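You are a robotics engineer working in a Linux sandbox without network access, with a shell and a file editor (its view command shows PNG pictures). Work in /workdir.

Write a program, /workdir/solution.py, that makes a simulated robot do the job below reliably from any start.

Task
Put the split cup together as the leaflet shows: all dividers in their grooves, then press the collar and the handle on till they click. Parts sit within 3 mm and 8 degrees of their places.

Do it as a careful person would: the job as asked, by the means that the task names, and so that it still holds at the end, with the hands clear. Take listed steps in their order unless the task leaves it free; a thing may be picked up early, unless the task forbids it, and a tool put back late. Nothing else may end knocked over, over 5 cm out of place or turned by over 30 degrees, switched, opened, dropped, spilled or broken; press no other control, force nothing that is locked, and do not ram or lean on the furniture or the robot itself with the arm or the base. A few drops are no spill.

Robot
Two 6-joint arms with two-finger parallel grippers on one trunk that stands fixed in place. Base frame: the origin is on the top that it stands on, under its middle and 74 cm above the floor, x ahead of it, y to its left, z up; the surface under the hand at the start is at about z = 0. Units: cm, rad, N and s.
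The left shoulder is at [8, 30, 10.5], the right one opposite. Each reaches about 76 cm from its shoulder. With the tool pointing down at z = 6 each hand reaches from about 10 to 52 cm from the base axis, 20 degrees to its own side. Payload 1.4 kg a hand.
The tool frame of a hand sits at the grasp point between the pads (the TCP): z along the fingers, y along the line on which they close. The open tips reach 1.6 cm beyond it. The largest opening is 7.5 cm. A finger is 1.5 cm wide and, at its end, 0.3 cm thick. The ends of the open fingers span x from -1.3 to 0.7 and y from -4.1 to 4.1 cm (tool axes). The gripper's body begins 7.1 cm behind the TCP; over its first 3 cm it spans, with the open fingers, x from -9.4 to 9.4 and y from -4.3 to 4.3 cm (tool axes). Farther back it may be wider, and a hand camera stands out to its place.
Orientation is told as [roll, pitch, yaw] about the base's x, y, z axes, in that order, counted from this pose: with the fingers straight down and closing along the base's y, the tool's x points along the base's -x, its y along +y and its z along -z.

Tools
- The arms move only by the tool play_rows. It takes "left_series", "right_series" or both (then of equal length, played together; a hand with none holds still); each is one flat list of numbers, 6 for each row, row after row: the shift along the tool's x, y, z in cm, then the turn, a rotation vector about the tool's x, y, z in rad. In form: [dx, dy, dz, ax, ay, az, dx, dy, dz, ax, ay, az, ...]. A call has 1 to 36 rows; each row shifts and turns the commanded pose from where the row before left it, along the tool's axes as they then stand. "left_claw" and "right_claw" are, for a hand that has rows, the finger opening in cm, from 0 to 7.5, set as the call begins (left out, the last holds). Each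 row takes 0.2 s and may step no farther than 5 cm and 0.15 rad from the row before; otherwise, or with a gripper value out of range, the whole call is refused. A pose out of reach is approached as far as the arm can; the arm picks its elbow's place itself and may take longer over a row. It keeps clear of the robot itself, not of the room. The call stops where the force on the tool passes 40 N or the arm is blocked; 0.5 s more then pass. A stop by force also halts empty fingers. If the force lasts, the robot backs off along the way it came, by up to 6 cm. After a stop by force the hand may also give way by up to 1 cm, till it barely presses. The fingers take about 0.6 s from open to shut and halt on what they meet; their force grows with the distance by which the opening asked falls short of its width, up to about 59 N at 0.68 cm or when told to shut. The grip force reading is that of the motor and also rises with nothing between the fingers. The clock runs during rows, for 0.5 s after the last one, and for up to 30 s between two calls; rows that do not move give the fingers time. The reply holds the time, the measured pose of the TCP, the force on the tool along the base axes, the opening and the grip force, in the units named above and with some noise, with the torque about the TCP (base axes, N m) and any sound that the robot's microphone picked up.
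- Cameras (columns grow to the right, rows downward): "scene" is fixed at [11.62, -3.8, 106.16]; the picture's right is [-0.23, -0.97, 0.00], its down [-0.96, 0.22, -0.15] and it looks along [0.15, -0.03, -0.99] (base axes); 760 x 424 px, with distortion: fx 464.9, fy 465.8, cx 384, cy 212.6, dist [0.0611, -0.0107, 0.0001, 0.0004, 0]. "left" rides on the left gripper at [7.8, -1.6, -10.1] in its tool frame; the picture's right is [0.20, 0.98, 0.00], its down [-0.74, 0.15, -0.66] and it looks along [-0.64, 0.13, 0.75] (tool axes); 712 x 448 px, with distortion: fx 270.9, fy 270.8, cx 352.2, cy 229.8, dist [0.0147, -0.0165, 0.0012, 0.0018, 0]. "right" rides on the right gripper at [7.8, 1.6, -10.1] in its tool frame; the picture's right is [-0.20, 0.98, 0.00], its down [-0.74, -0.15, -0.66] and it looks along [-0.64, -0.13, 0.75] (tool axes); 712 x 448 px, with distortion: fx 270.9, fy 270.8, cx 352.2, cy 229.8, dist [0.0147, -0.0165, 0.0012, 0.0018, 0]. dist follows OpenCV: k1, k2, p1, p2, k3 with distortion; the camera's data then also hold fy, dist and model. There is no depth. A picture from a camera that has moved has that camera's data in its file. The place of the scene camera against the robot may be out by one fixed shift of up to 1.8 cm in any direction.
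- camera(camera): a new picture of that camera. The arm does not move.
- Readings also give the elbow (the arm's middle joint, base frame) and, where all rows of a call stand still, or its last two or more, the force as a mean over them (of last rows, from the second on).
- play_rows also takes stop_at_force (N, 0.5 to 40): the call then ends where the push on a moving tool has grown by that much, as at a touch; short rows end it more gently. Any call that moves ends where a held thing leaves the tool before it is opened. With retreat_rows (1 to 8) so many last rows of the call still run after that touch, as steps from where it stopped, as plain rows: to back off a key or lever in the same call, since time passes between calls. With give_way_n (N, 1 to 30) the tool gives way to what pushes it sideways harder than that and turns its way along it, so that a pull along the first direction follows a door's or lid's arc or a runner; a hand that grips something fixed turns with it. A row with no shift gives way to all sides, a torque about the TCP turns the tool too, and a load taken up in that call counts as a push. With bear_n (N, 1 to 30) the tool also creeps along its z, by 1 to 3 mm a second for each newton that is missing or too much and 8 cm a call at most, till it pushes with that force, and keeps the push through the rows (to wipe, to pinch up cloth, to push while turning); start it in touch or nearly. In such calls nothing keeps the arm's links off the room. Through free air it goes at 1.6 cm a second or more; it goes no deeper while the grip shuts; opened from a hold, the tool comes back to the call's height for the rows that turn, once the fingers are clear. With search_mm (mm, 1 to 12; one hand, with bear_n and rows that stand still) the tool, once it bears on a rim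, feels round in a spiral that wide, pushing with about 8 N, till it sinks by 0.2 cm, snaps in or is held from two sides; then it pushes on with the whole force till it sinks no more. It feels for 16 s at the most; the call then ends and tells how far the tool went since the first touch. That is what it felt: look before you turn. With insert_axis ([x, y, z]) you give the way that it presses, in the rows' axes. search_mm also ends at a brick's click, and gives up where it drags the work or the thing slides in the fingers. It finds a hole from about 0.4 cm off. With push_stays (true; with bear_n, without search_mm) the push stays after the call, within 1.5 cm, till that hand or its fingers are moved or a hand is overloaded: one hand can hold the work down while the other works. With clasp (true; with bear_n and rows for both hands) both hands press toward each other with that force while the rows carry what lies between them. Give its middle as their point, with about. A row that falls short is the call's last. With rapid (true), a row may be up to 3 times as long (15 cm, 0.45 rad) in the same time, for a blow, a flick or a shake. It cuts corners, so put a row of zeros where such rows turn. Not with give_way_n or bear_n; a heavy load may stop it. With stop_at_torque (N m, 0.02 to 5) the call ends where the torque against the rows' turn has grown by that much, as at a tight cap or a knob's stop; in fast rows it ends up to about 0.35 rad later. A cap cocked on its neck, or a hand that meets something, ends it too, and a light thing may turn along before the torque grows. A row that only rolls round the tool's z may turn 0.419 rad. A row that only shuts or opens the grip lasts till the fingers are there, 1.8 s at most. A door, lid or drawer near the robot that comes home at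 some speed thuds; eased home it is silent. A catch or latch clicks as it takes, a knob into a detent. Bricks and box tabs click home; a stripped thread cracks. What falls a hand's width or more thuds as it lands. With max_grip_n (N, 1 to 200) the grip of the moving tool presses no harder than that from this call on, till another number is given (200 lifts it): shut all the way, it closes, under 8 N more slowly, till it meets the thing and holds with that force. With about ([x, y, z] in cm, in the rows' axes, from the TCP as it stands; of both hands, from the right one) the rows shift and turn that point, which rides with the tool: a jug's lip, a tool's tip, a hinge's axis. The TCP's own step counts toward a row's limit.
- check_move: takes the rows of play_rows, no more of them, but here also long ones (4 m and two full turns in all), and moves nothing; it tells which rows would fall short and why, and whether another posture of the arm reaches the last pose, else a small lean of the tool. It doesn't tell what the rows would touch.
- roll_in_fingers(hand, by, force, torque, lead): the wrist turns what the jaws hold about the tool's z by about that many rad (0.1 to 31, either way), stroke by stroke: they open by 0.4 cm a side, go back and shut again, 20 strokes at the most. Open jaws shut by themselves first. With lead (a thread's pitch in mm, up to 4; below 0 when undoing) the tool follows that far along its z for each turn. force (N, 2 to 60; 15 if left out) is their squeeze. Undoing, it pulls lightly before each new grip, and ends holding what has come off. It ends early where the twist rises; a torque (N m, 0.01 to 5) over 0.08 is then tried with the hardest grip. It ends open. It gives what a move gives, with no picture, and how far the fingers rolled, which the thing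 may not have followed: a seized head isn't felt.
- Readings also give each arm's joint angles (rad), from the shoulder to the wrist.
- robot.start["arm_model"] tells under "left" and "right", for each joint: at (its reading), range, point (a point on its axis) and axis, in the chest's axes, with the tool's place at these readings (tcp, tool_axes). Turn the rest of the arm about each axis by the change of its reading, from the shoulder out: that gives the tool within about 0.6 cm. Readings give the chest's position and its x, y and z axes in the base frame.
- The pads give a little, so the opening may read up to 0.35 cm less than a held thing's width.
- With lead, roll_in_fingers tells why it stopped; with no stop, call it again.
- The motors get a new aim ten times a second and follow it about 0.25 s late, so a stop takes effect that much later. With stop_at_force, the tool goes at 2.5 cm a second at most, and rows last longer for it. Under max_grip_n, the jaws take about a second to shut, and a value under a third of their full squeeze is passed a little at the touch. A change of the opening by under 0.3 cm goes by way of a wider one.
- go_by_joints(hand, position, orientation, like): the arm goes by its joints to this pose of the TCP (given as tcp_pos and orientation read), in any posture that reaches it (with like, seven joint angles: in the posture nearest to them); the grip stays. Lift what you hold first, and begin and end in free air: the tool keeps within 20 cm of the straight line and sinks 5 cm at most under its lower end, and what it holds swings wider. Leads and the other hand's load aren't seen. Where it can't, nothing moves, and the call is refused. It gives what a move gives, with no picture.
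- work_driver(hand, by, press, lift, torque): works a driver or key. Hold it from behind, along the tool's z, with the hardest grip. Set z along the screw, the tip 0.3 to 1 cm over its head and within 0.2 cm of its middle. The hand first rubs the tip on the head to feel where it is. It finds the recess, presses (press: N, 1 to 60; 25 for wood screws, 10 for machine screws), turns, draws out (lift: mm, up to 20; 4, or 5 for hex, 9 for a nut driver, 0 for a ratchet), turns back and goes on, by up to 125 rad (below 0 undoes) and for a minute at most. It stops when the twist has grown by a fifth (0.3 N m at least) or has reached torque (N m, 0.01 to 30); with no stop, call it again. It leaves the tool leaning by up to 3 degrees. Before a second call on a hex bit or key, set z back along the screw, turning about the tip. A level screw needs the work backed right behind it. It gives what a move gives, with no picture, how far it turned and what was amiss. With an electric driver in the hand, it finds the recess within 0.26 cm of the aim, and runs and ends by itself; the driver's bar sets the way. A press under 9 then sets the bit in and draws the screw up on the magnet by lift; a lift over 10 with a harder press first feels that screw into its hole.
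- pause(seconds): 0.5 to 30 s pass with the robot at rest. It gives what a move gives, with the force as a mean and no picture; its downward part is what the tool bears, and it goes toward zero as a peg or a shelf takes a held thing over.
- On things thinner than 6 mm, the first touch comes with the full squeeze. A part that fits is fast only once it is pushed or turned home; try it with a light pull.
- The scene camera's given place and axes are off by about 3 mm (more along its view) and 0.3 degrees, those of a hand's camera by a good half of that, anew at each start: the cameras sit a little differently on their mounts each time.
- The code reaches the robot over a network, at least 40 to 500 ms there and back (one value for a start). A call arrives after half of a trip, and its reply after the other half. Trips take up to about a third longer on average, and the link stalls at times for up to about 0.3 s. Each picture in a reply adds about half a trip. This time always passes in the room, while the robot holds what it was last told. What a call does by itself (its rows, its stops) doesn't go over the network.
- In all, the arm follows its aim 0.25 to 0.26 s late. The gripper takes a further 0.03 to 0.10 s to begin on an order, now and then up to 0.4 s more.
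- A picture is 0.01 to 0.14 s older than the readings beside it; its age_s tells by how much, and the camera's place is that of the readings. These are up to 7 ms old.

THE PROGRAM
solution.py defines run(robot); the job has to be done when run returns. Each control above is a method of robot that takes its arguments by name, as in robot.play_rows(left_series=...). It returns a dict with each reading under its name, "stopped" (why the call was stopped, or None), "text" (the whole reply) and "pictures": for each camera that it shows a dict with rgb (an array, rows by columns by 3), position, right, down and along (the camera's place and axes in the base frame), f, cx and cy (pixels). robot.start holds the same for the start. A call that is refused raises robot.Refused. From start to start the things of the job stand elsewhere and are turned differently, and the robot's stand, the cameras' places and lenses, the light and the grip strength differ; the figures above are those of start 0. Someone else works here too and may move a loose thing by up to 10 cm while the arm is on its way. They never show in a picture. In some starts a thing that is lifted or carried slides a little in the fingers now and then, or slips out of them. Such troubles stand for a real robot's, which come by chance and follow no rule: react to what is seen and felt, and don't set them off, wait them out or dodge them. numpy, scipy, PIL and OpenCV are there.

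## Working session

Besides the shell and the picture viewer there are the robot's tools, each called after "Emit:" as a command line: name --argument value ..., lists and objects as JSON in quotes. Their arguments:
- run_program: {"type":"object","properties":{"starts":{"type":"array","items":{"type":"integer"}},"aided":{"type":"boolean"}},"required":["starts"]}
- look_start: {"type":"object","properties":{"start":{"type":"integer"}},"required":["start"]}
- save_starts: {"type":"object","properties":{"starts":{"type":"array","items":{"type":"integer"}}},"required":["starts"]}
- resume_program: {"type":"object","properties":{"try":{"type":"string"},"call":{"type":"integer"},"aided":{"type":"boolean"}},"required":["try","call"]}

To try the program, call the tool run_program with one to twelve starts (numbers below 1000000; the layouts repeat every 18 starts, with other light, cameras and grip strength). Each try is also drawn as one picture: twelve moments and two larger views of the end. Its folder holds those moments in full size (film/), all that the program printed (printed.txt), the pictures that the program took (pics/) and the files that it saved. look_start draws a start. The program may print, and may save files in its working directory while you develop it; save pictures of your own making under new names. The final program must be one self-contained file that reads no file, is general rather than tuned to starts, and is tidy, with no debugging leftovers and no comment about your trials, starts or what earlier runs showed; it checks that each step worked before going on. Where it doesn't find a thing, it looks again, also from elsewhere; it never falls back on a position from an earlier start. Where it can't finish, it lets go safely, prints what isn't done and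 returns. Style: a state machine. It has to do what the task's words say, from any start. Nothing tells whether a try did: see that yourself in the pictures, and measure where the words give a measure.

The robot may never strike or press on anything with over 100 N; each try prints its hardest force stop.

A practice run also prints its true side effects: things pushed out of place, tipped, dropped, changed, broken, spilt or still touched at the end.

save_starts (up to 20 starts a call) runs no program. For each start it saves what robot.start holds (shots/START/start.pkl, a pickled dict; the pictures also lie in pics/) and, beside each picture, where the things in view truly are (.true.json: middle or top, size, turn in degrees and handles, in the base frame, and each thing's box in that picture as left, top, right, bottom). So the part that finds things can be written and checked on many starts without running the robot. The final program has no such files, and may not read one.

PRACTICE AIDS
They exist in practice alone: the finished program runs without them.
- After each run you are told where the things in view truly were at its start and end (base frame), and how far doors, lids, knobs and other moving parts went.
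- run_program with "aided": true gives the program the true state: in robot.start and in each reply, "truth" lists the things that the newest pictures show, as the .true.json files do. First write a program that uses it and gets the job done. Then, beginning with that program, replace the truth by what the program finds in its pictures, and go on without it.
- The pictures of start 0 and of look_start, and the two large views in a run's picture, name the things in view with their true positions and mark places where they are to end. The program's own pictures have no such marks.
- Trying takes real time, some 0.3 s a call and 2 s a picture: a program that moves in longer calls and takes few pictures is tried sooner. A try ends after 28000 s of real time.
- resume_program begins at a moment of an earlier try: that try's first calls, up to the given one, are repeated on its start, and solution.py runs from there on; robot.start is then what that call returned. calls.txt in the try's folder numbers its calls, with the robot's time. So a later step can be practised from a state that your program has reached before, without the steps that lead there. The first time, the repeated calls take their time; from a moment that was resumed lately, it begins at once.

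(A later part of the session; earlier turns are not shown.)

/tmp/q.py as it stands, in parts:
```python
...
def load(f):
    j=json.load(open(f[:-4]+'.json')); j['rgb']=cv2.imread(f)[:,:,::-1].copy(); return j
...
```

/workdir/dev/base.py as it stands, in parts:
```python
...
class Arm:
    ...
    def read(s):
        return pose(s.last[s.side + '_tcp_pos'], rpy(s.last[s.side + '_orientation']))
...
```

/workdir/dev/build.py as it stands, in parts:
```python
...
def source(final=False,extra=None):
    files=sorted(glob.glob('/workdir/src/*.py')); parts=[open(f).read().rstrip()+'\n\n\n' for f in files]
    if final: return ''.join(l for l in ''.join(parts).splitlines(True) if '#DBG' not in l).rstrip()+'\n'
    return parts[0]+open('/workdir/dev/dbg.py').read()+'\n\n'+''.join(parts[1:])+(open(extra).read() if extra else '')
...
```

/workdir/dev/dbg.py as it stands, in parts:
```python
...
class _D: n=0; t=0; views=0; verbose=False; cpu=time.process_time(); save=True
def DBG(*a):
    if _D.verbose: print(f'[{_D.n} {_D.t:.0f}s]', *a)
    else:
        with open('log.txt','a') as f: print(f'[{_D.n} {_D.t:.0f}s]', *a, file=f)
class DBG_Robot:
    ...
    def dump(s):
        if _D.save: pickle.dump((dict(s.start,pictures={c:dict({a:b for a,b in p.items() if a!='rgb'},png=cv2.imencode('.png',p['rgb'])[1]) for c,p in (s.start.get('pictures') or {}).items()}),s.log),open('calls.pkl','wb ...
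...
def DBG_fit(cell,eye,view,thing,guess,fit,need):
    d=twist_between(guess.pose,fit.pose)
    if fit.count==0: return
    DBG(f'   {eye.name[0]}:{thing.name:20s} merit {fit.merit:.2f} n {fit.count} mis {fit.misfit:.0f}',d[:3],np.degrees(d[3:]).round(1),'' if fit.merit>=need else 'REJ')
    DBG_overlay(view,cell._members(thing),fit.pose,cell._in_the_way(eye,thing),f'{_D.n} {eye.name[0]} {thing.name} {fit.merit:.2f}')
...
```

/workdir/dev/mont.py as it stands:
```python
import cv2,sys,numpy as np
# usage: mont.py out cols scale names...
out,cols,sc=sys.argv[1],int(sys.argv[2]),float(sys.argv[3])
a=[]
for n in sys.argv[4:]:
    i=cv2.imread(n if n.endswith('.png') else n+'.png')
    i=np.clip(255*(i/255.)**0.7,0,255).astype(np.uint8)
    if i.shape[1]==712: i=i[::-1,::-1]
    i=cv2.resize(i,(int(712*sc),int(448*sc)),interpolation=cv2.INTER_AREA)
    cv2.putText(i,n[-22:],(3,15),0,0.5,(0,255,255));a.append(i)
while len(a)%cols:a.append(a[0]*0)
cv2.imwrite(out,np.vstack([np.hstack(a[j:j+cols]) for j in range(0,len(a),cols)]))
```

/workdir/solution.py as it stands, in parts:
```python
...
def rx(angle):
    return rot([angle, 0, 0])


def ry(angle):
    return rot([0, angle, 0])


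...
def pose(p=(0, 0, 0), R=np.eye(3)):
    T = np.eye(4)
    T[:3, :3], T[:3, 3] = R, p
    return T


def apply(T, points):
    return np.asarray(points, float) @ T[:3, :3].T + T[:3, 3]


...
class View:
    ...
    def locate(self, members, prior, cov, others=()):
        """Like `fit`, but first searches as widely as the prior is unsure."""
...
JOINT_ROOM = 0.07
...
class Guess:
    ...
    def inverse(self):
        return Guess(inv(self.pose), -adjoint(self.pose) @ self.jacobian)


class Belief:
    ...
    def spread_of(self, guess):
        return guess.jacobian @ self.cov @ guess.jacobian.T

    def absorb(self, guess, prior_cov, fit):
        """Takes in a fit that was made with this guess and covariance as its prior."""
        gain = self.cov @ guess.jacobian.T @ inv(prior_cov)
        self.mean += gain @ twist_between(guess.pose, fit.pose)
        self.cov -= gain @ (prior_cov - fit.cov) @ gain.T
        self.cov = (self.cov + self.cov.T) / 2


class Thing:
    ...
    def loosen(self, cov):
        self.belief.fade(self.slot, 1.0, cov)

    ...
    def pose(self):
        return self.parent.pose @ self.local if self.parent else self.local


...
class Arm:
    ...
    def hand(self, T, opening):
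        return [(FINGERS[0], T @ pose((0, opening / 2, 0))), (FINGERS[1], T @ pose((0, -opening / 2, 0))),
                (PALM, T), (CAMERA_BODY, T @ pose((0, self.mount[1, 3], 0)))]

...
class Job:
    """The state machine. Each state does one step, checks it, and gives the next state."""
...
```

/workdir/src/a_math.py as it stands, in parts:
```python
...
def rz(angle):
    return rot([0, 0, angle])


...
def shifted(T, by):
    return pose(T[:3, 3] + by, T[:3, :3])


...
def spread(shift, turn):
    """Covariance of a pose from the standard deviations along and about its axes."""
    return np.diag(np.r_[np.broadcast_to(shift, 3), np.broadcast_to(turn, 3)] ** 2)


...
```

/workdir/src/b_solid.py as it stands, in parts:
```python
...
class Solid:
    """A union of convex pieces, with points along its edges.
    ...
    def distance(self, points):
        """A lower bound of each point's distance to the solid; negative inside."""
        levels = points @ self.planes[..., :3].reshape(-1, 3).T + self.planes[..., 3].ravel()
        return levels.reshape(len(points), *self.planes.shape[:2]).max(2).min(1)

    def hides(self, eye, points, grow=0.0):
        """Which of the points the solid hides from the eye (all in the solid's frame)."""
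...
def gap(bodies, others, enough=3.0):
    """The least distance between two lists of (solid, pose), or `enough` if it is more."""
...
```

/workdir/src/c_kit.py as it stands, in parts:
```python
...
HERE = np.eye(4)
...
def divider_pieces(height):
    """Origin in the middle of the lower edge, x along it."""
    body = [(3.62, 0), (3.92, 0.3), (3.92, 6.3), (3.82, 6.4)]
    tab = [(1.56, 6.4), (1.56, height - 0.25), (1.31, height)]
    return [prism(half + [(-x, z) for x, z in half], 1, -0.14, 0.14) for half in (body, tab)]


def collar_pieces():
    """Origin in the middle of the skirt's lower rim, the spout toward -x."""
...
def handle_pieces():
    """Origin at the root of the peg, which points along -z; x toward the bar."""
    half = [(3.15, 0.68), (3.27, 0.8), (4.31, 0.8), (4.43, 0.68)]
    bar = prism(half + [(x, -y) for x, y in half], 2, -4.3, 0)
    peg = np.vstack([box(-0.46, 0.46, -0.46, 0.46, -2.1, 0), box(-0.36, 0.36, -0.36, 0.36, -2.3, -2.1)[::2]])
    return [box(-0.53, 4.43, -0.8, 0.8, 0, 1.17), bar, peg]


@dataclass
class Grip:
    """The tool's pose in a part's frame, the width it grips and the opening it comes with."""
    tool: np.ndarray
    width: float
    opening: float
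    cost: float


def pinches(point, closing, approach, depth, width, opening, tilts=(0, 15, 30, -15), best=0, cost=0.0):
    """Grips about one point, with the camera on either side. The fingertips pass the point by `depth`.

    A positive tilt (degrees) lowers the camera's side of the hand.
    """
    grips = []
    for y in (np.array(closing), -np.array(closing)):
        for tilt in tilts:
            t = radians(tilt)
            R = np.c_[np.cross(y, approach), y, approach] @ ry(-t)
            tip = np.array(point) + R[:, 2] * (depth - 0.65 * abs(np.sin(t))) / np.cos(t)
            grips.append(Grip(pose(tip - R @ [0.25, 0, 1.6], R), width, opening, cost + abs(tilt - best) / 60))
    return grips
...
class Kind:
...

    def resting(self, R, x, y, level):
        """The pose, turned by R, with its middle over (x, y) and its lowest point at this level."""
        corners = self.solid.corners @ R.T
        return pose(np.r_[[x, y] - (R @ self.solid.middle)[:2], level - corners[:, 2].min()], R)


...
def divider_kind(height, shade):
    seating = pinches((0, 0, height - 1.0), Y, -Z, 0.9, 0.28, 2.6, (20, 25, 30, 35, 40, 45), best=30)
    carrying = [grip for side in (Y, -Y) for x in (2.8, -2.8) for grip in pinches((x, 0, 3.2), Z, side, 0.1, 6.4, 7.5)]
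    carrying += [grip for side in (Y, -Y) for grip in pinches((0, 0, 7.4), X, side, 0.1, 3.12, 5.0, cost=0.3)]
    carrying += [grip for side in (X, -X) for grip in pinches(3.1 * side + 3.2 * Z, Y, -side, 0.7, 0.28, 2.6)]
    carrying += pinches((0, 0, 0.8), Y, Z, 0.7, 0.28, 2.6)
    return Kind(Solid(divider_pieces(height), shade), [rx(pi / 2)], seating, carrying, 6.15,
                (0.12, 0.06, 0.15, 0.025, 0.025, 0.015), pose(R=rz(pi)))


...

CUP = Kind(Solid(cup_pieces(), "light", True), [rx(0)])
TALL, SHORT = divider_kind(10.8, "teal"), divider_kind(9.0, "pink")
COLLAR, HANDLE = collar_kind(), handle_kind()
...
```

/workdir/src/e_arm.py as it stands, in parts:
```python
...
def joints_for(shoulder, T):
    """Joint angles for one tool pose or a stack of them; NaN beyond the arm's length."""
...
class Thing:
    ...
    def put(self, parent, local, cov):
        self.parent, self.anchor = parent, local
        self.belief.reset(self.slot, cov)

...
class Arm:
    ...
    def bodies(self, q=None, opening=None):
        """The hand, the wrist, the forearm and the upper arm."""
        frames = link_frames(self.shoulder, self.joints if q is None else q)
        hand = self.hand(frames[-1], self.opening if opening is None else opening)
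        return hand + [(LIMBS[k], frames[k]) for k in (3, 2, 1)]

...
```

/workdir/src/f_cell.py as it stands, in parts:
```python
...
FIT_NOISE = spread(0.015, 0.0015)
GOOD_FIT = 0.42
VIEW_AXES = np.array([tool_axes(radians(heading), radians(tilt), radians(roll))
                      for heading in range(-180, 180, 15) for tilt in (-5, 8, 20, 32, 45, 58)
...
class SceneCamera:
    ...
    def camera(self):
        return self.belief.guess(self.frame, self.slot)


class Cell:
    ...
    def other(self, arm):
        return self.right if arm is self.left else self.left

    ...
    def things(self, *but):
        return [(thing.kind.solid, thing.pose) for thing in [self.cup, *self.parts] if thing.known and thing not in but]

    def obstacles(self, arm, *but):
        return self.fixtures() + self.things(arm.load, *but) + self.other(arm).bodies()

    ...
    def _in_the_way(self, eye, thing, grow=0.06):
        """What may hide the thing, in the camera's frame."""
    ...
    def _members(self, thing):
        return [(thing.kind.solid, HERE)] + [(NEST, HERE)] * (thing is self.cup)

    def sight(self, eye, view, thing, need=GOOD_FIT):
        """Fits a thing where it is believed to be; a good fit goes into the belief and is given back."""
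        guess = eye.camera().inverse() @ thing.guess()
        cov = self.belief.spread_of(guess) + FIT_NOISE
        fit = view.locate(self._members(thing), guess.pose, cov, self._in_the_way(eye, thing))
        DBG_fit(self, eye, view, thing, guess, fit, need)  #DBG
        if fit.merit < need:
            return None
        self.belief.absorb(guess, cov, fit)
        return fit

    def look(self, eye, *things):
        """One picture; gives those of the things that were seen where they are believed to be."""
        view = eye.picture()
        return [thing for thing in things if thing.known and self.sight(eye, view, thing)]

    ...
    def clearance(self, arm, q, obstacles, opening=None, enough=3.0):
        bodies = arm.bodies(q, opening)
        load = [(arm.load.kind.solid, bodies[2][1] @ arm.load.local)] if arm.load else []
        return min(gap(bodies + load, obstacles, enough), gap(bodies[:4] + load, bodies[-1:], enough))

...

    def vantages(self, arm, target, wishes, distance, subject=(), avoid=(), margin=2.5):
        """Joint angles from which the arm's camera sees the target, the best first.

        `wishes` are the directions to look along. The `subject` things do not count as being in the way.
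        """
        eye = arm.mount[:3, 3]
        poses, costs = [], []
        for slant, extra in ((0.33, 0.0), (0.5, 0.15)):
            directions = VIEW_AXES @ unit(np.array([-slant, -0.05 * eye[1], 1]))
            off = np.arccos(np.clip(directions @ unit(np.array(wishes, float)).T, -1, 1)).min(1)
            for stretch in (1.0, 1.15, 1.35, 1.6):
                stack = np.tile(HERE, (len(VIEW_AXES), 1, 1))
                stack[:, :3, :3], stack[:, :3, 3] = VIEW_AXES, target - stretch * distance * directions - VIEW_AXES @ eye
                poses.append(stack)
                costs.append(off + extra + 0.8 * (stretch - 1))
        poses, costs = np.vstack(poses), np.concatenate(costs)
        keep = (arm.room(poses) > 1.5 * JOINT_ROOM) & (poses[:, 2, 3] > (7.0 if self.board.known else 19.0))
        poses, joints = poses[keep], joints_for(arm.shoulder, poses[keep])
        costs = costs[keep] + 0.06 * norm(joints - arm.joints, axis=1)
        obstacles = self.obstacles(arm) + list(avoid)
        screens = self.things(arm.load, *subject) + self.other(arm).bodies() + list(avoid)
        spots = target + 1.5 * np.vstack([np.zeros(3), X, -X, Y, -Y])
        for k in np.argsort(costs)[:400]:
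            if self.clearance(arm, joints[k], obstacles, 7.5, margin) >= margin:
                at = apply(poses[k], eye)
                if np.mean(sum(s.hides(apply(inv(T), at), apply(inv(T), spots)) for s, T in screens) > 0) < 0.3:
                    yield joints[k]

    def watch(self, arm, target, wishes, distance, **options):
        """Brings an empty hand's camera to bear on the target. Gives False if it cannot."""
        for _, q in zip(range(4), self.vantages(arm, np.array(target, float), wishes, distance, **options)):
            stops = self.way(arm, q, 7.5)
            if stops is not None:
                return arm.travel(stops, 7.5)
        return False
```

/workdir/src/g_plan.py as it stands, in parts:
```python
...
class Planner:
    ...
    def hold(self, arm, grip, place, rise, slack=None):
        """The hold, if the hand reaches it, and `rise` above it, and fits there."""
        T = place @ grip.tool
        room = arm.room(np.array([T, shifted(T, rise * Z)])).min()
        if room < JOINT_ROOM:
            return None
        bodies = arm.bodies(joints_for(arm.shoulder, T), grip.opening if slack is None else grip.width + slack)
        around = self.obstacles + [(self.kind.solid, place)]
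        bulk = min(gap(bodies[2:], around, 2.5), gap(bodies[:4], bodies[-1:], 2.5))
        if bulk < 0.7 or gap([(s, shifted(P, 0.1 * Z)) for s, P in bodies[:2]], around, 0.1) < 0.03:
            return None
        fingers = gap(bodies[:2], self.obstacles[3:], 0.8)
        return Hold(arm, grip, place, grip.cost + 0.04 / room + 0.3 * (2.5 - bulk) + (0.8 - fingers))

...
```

```bash
cd /workdir/dev; python3 - <<'E'
import json
for i in range(18):
    tr={x['name']:x for x in json.load(open(f'/workdir/shots/{i}/pics/000_scene.true.json'))['things']}
    c=tr['split cup']['centre']; h=tr['cup handle']; k=tr['spout collar']
    print(i,'cup y',round(c[1]+1.1,1),'handle',h['centre'],h['yaw'],h.get('tilt'),'collar',k['centre'],k['yaw'])
E
python3 mont.py /tmp/a.png 3 0.6 ../shots/17/pics/000_scene.png ../shots/9/pics/000_scene.png ../shots/13/pics/000_scene.png; (python3 t2.py 45 7 8 11 & python3 t2.py 45 14 15 16; wait)
```

```text
0 cup y -8.0 handle [47.3, -14.1, 2.6] 137.0 90 collar [38.0, -35.1, 2.7] -168.0
1 cup y -8.0 handle [42.7, 9.4, 2.6] -104.0 90 collar [29.8, -24.7, 2.7] 135.0
2 cup y 2.0 handle [26.4, -24.3, 2.6] 179.0 90 collar [34.8, -26.2, 2.7] -5.0
3 cup y 2.0 handle [47.7, 4.5, 2.6] -131.0 90 collar [24.6, -22.3, 2.7] 135.0
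4 cup y -8.0 handle [44.3, -22.0, 3.6] -154.0 31 collar [22.5, -29.3, 2.7] -14.0
5 cup y -8.0 handle [36.7, -34.0, 2.6] -91.0 90 collar [22.2, -24.6, 2.7] -21.0
6 cup y -13.0 handle [40.6, -6.9, 2.6] -65.0 90 collar [40.2, -31.6, 2.7] 29.0
7 cup y -8.0 handle [41.1, 1.8, 2.6] 145.0 90 collar [45.2, -17.9, 2.7] -177.0
8 cup y -8.0 handle [28.1, -26.8, 2.6] 144.0 90 collar [44.1, -14.0, 2.7] 17.0
9 cup y 2.0 handle [23.5, 10.6, 2.6] -97.0 90 collar [24.5, -22.7, 2.7] 86.0
10 cup y 2.0 handle [47.9, 6.9, 2.6] 163.0 90 collar [38.7, -17.4, 2.7] 108.0
11 cup y -2.9 handle [45.6, -2.5, 2.6] -15.0 90 collar [33.7, -21.4, 2.7] 124.0
12 cup y 2.0 handle [45.0, 10.1, 2.6] -36.0 90 collar [20.9, -21.2, 2.7] -33.0
13 cup y -8.0 handle [20.3, -11.7, 2.6] 64.0 90 collar [25.9, -24.2, 2.7] 69.0
14 cup y -8.0 handle [40.7, -34.2, 2.6] -128.0 90 collar [28.1, -33.1, 2.7] 33.0
15 cup y 2.0 handle [45.8, -6.5, 2.6] -9.0 90 collar [24.6, -16.3, 2.7] -115.0
16 cup y -13.0 handle [41.6, -0.3, 2.6] -45.0 90 collar [23.5, -31.5, 2.7] 58.0
17 cup y -8.0 handle [37.2, -8.4, 2.6] 35.0 90 collar [24.3, -30.6, 2.7] 171.0
7 collar 1.7s seatings 40 ('r w0.89 at[-0.1  4.4  2. ] z[ 0.2  0.  -1. ] room0.60 c0.3', '[-0.   0.2 -1. ] room0.37 c0.8', None, None)
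7 handle 3.5s seatings 5 ('l w4.96 at[2.  1.2 0.4] z[-0.1 -0.2 -1. ] room0.28 c0.7', '[-0.   0.3 -0.9] room0.54 c0.5', [23.0, 12.0, 13.0], None)
8 collar 24.8s seatings 40 ('r w0.89 at[-0.1 -4.4  2.1] z[ 0.3  0.1 -0.9] room0.80 c0.1', None, None, [34.0, -35.0, 2.0])
8 handle 26.4s seatings 5 ('r w1.28 at[ 3.8  1.  -3. ] z[ 0.  0. -1.] room0.58 c0.1', None, None, [42.0, -10.0, 3.0])
11 collar 1.6s seatings 39 ('r w0.89 at[-0.1  4.4  2. ] z[ 0.1 -0.1 -1. ] room0.61 c0.2', '[-0.   0.2 -1. ] room0.32 c0.9', None, None)
11 handle 3.5s seatings 5 ('l w4.96 at[ 2.   1.1 -0.3] z[-0.1 -0.3 -1. ] room0.19 c0.7', '[-0.   0.3 -0.9] room0.59 c0.4', [23.0, 5.0, 18.0], None)
14 collar 25.4s seatings 40 ('r w1.16 at[ 4.  -0.2  1.9] z[ 0.  0. -1.] room0.57 c0.1', None, None, [28.0, -28.0, 2.0])
14 handle 30.5s seatings 5 ('r w1.28 at[ 3.8  1.1 -3.7] z[-0.1  0.1 -1. ] room0.21 c0.5', None, None, [44.0, 11.0, 3.0])
15 collar 1.5s seatings 40 ('r w0.89 at[0.1 4.4 2.1] z[ 0.1  0.3 -0.9] room0.73 c0.1', '[-0.   0.3 -0.9] room0.46 c0.9', None, None)
15 handle 1.3s seatings 6 ('l w1.28 at[ 3.8  1.1 -4. ] z[-0.1 -0.3 -0.9] room0.11 c1.1', '[-0.   0.3 -0.9] room0.61 c0.4', [23.0, 5.0, 18.0], None)
16 collar 1.4s seatings 40 ('r w0.89 at[-0.1 -4.4  2. ] z[-0.1 -0.1 -1. ] room0.11 c0.4', '[-0.   0.2 -1. ] room0.43 c0.8', None, None)
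16 handle 1.5s seatings 6 ('l w4.96 at[2. 1. 0.] z[-0. -0. -1.] room0.21 c0.6', '[-0.   0.3 -0.9] room0.47 c0.5', [22.0, 5.0, 14.0], None)
```

```bash
cd /workdir/dev; cat > t3.py <<'E'
import sys; sys.argv=[sys.argv[0],'x']+sys.argv[1:]
exec(open('/workdir/dev/t2.py').read())
p=c.parts[5]; p.put(c.board,inv(c.board.pose)@HANDLE.resting(rz(radians(x['yaw']))@HANDLE.rests[0 if x['tilt']==90 else 2],*x['centre'][:2],1.8),spread(.1,.01))
P=Planner(c,p); place=p.pose
for g in HANDLE.carrying:
    T=place@g.tool
    if T[2,2]>-0.45: continue
    for arm in c.arms:
        room=arm.room(np.array([T,shifted(T,2.5*Z)])).min()
        if room>0:
            b=arm.bodies(joints_for(arm.shoulder,T),g.opening); around=P.obstacles+[(HANDLE.solid,place)]
            print(arm.name,g.width,T[:3,2].round(1),T[:3,0].round(1),f'room {room:.2f} palm {gap(b[2:3],around):.2f} cam {gap(b[3:4],around):.2f} arm {gap(b[4:],around):.2f} fing {gap(b[:2],P.obstacles[3:]):.2f}')
E
python3 t3.py 17
```

```text
right 1.28 [ 0. -0. -1.] [-0.6  0.8 -0. ] room 0.34 palm 0.55 cam 2.70 arm 3.00 fing -0.12
left 1.28 [ 0.1 -0.1 -1. ] [-0.6  0.8 -0.2] room 0.19 palm 0.05 cam 1.26 arm 3.00 fing -0.10
right 1.28 [ 0.1 -0.1 -1. ] [-0.6  0.8 -0.2] room 0.32 palm 0.05 cam 1.85 arm 3.00 fing -0.10
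left 1.28 [ 0.2 -0.3 -0.9] [-0.5  0.8 -0.3] room 0.58 palm -0.15 cam 0.45 arm 3.00 fing -0.05
right 1.28 [ 0.2 -0.3 -0.9] [-0.5  0.8 -0.3] room 0.28 palm -0.15 cam 1.78 arm 3.00 fing -0.05
left 1.28 [ 0.3 -0.4 -0.9] [-0.5  0.7 -0.5] room 0.90 palm -0.09 cam 0.72 arm 3.00 fing -0.04
right 1.28 [ 0.3 -0.4 -0.9] [-0.5  0.7 -0.5] room 0.22 palm -0.09 cam 2.09 arm 3.00 fing -0.04
right 1.28 [-0.1  0.1 -1. ] [-0.6  0.8  0.2] room 0.34 palm 0.46 cam 3.00 arm 3.00 fing 0.43
right 1.28 [-0.2  0.3 -0.9] [-0.5  0.8  0.3] room 0.32 palm 0.48 cam 3.00 arm 3.00 fing 0.72
right 1.28 [ 0. -0. -1.] [ 0.6 -0.8  0. ] room 0.33 palm -0.15 cam 2.95 arm 3.00 fing -0.14
right 1.28 [-0.1  0.1 -1. ] [ 0.6 -0.8 -0.2] room 0.33 palm -0.15 cam 3.00 arm 3.00 fing -0.14
right 1.28 [-0.2  0.3 -0.9] [ 0.5 -0.8 -0.3] room 0.31 palm 0.22 cam 3.00 arm 3.00 fing -0.09
right 1.28 [-0.3  0.4 -0.9] [ 0.5 -0.7 -0.5] room 0.27 palm 0.67 cam 2.59 arm 3.00 fing -0.16
right 1.28 [ 0.1 -0.1 -1. ] [ 0.6 -0.8  0.2] room 0.31 palm -0.09 cam 3.00 arm 3.00 fing -0.15
right 1.28 [ 0.2 -0.3 -0.9] [ 0.5 -0.8  0.3] room 0.27 palm -0.34 cam 2.79 arm 3.00 fing -0.13
right 4.96 [ 0. -0. -1.] [-0.6  0.8 -0. ] room 0.37 palm 0.55 cam 2.28 arm 3.00 fing -0.12
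right 4.96 [ 0.1 -0.2 -1. ] [-0.6  0.8 -0.3] room 0.36 palm 0.21 cam 0.21 arm 3.00 fing -0.09
left 4.96 [ 0.3 -0.4 -0.9] [-0.5  0.7 -0.5] room 0.82 palm -0.03 cam -0.04 arm 2.29 fing -0.07
right 4.96 [ 0.3 -0.4 -0.9] [-0.5  0.7 -0.5] room 0.32 palm -0.03 cam 0.04 arm 3.00 fing -0.07
right 4.96 [-0.1  0.2 -1. ] [-0.6  0.8  0.3] room 0.32 palm 0.89 cam 2.95 arm 3.00 fing -0.12
right 4.96 [ 0. -0. -1.] [ 0.6 -0.8  0. ] room 0.37 palm -0.62 cam 3.00 arm 3.00 fing -0.22
right 4.96 [-0.1  0.2 -1. ] [ 0.6 -0.8 -0.3] room 0.33 palm -0.00 cam 2.40 arm 3.00 fing -0.12
right 4.96 [-0.3  0.4 -0.9] [ 0.5 -0.7 -0.5] room 0.24 palm 1.03 cam 0.61 arm 3.00 fing -0.15
right 4.96 [ 0.1 -0.2 -1. ] [ 0.6 -0.8  0.3] room 0.37 palm -0.04 cam 2.30 arm 2.70 fing -0.18
right 3.47 [ 0. -0. -1.] [-0.8 -0.6  0. ] room 0.32 palm 0.29 cam 1.05 arm 3.00 fing -0.25
right 3.47 [ 0.2  0.1 -1. ] [-0.8 -0.6 -0.3] room 0.67 palm -0.08 cam 0.71 arm 3.00 fing -0.33
right 3.47 [ 0.4  0.3 -0.9] [-0.7 -0.5 -0.5] room 0.92 palm -0.08 cam 0.40 arm 2.92 fing -0.39
```

```bash
cd /workdir; cp -r src /tmp/src_v1; python3 - <<'E'
import re
def sub(f,a,b,n=1):
    s=open(f).read(); assert s.count(a)>=1,(f,a); open(f,'w').write(s.replace(a,b) if n==0 else s.replace(a,b,n))
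f='src/b_solid.py'
open(f,'a').write('''

def clear_of(points, others, margin):
    """Which rows of a table of points keep the margin from all the (solid, pose)."""
    clear = np.ones(len(points), bool)
    for solid, T in others:
        local = apply(inv(T), points)
        near = np.all((local > solid.low - margin) & (local < solid.high + margin), axis=2) & clear[:, None]
        if near.any():
            near[near] = solid.distance(local[near]) < margin
            clear &= ~near.any(1)
    return clear
''')
f='src/c_kit.py'
s=open(f).read()
a=s.index('@dataclass\nclass Kind:'); b=s.index('    def resting')
s=s[:a]+'''@dataclass
class Kind:
    """A sort of part.

    `rests` are the ways it can lie, `seating` the grips that can put it in and `carrying` the others.
    Its `lead` point meets the cup `entry` above the seat, and must then be aligned within `tolerance`
    (a twist); if it catches on an edge, it is wiggled by `wiggle` (along x, along y, about z).
    `pressing` are the ways to press it till it clicks. `twin` is a turn that leaves it looking the same.
    """
    solid: Solid
    rests: list
    seating: list = field(default_factory=list)
    carrying: list = field(default_factory=list)
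    pressing: list = field(default_factory=list)
    lead: tuple = (0, 0, 0)
    entry: float = 0.0
    tolerance: tuple = ()
    wiggle: tuple = ()
    twin: np.ndarray = None

'''+s[b:]
a=s.index('    return Kind(Solid(divider_pieces'); b=s.index('CUP = Kind')
s=s[:a]+'''    return Kind(Solid(divider_pieces(height), shade), [rx(pi / 2)], seating, carrying, entry=6.15,
                tolerance=(0.12, 0.06, 0.15, 0.025, 0.025, 0.015), wiggle=(0.1, 0.35, 0.02), twin=pose(R=rz(pi)))


def collar_kind():
    tilts = (0, 10, 20, 30, -10)
    seating = [grip for y in (4.4, -4.4) for x in (0, 1.5, -1.5)
               for grip in pinches((x, y, 1.0), Y, -Z, 0.7, 0.89, 2.4, tilts, best=15, cost=abs(x) / 6)]
    carrying = pinches((4.05, 0, 1.0), X, -Z, 0.7, 1.16, 2.8, tilts)
    carrying += [grip for y in (4.7, -4.7) for grip in pinches((0, y, 0.4), Y, Z, 0.55, 0.3, 2.4)]
    pressing = pinches((0, 0, 1.55), X, -Z, -0.1, 7.5, 7.5, (0, 10, 20, 30, -10, -20))
    return Kind(Solid(collar_pieces(), "dark", True), [rx(0), rx(pi) @ ry(-0.03)], seating, carrying, pressing,
                entry=1.05, tolerance=(0.08, 0.08, 0.15, 0.02, 0.02, 0.015), wiggle=(0.35, 0.35, 0.025))


def handle_kind():
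    seating = pinches((2.2, 0, 0.5), Y, -Z, 0.8, 1.6, 3.4, (0, 10, 20, 30, 40), best=20)
    carrying, tilts = [], (0, 10, 20, 30, -10, -20, -30)
    for side in (Y, -Y):
        carrying += pinches((3.79, 0, -3.3), X, side, 0.55, 1.28, 3.0, tilts)
        carrying += pinches((1.95, 0, 0.3), X, side, 0.55, 4.96, 7.0, cost=0.2)
        carrying += pinches((0, 0, -0.57), Z, side, 0.55, 3.47, 5.4, cost=0.4)
        carrying += pinches((3.79, 0, -1.57), Z, side, 0.55, 5.47, 7.3, cost=0.4)
    pressing = [grip for closing in (X, Y) for grip in pinches((0.3, 0, 1.17), closing, -Z, -0.1, 0, 0, tilts)]
    rests = [rx(pi / 2), rx(-pi / 2), ry(-0.54), rx(pi), ry(pi / 2)]
    return Kind(Solid(handle_pieces(), "dark", True, 0.2), rests, seating, carrying, pressing, lead=(0, 0, -2.3),
                entry=2.3, tolerance=(0.07, 0.07, 0.15, 0.03, 0.03, 0.03), wiggle=(0.35, 0.35, 0.05))


'''+s[b:]
open(f,'w').write(s)

f='src/f_cell.py'
s=open(f).read()
a=s.index('    def sight('); b=s.index('    def look(')
s=s[:a]+'''    def sight(self, eye, view, thing, slacks=(NO_SLACK,)):
        """Fits a thing where it is believed to be; a good fit goes into the belief and is given back.

        `slacks` are ever wider covariances by which the thing may have moved since it was last seen.
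        """
        guess = eye.camera().inverse() @ thing.guess()
        known, others = self.belief.spread_of(guess) + FIT_NOISE, self._in_the_way(eye, thing)
        best = taken = None
        for slack in slacks:
            fit = view.locate(self._members(thing), guess.pose, known + slack, others)
            if best is None or fit.merit > best.merit + 0.05:
                best, taken = fit, slack
            if best.merit > SURE_FIT:
                break
        DBG_fit(self, eye, view, thing, guess, best, GOOD_FIT)  #DBG
        if best.merit < GOOD_FIT:
            return None
        thing.loosen(taken)
        self.belief.absorb(guess, known + taken, best)
        return best

'''+s[b:]
s=s.replace('GOOD_FIT = 0.42\n','NO_SLACK = np.zeros((6, 6))\nGOOD_FIT, SURE_FIT = 0.42, 0.72\n')
a=s.index('        keep = (arm.room(poses)'); b=s.index('    def watch(')
s=s[:a]+'''        keep = (arm.room(poses) > 1.5 * JOINT_ROOM) & (poses[:, 2, 3] > (7.0 if self.board.known else 19.0))
        poses, joints = poses[keep], joints_for(arm.shoulder, poses[keep])
        costs = costs[keep] + 0.06 * norm(joints - arm.joints, axis=1)
        order = np.argsort(costs)[:3000]
        poses, joints = poses[order], joints[order]
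        obstacles = self.obstacles(arm) + list(avoid)
        screens = self.things(arm.load, *subject) + self.other(arm).bodies() + list(avoid)
        eyes = poses[:, :3, :3] @ eye + poses[:, :3, 3]
        hidden = [sum(solid.hides(apply(inv(T), target + 1.5 * off), apply(inv(T), eyes)) for solid, T in screens) > 0
                  for off in (0 * X, X, -X, Y, -Y)]
        outline = np.vstack([apply(T, solid.corners) for solid, T in arm.hand(HERE, 7.5)[2:]] + [(0, 0, 1.6)])
        outlines = outline @ poses[:, :3, :3].transpose(0, 2, 1) + poses[:, None, :3, 3]
        for k in np.flatnonzero((np.mean(hidden, axis=0) < 0.3) & clear_of(outlines, obstacles, margin))[:300]:
            if self.clearance(arm, joints[k], obstacles, 7.5, margin) >= margin:
                yield joints[k]

'''+s[b:]
s=s.replace('avoid=(), margin=2.5):','avoid=(), margin=2.0):')
s=s.replace('zip(range(4), self.vantages','zip(range(6), self.vantages')
open(f,'w').write(s)
sub('src/g_plan.py','bulk < 0.7','bulk < 0.35')
E
cat >> dev/dbg.py <<'E'
import io,base64,zlib
def _registry(robot):
    reg={'robot':robot}
    for k,v in list(globals().items()):
        if isinstance(v,type) and k[0]!='_' and v.__module__==Solid.__module__: reg[k]=v
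        if isinstance(v,Solid): reg[k]=v
        if isinstance(v,Kind):
            reg[k]=v; reg[k+'.solid']=v.solid
            for l in ('seating','carrying','pressing'):
                for i,g in enumerate(getattr(v,l)): reg[f'{k}.{l}.{i}']=g
    return reg
def DBG_snap(job,state):
    if not _D.save: return
    ids={id(v):k for k,v in _registry(job.robot).items()}
    class P(pickle.Pickler):
        def persistent_id(s,o): return ids.get(id(o))
    os.makedirs('snaps',exist_ok=True)
    try:
        with open(f'snaps/{_D.n:04d}_{state.__name__}.pkl','wb') as f: P(f).dump((job.__dict__,state.__name__,_D.n))
    except Exception as e: DBG('snap failed',e)
def DBG_restore(robot,data):
    reg=_registry(robot)
    class U(pickle.Unpickler):
        def persistent_load(s,k): return reg[k]
    d,state,_D.n=U(io.BytesIO(data)).load()
    job=Job.__new__(Job); job.__dict__.update(d); return job,getattr(job,state)
SNAP=None
E
cat > dev/resume.py <<'E'
import sys,glob,base64,zlib; sys.path.insert(0,'/workdir/dev'); from build import source
# usage: resume.py runprefix call [state] [python code run after restore]
fs=sorted(glob.glob(f'/workdir/runs/{sys.argv[1]}/snaps/{int(sys.argv[2]):04d}_{sys.argv[3] if len(sys.argv)>3 else ""}*.pkl')); print(fs)
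s=source()+f'\nSNAP={base64.b64encode(zlib.compress(open(fs[-1],"rb").read()))!r}\nPATCH={(sys.argv[4] if len(sys.argv)>4 else "")!r}\n'
open('/workdir/solution.py','w').write(s)
E
```

```text
(no output)
```

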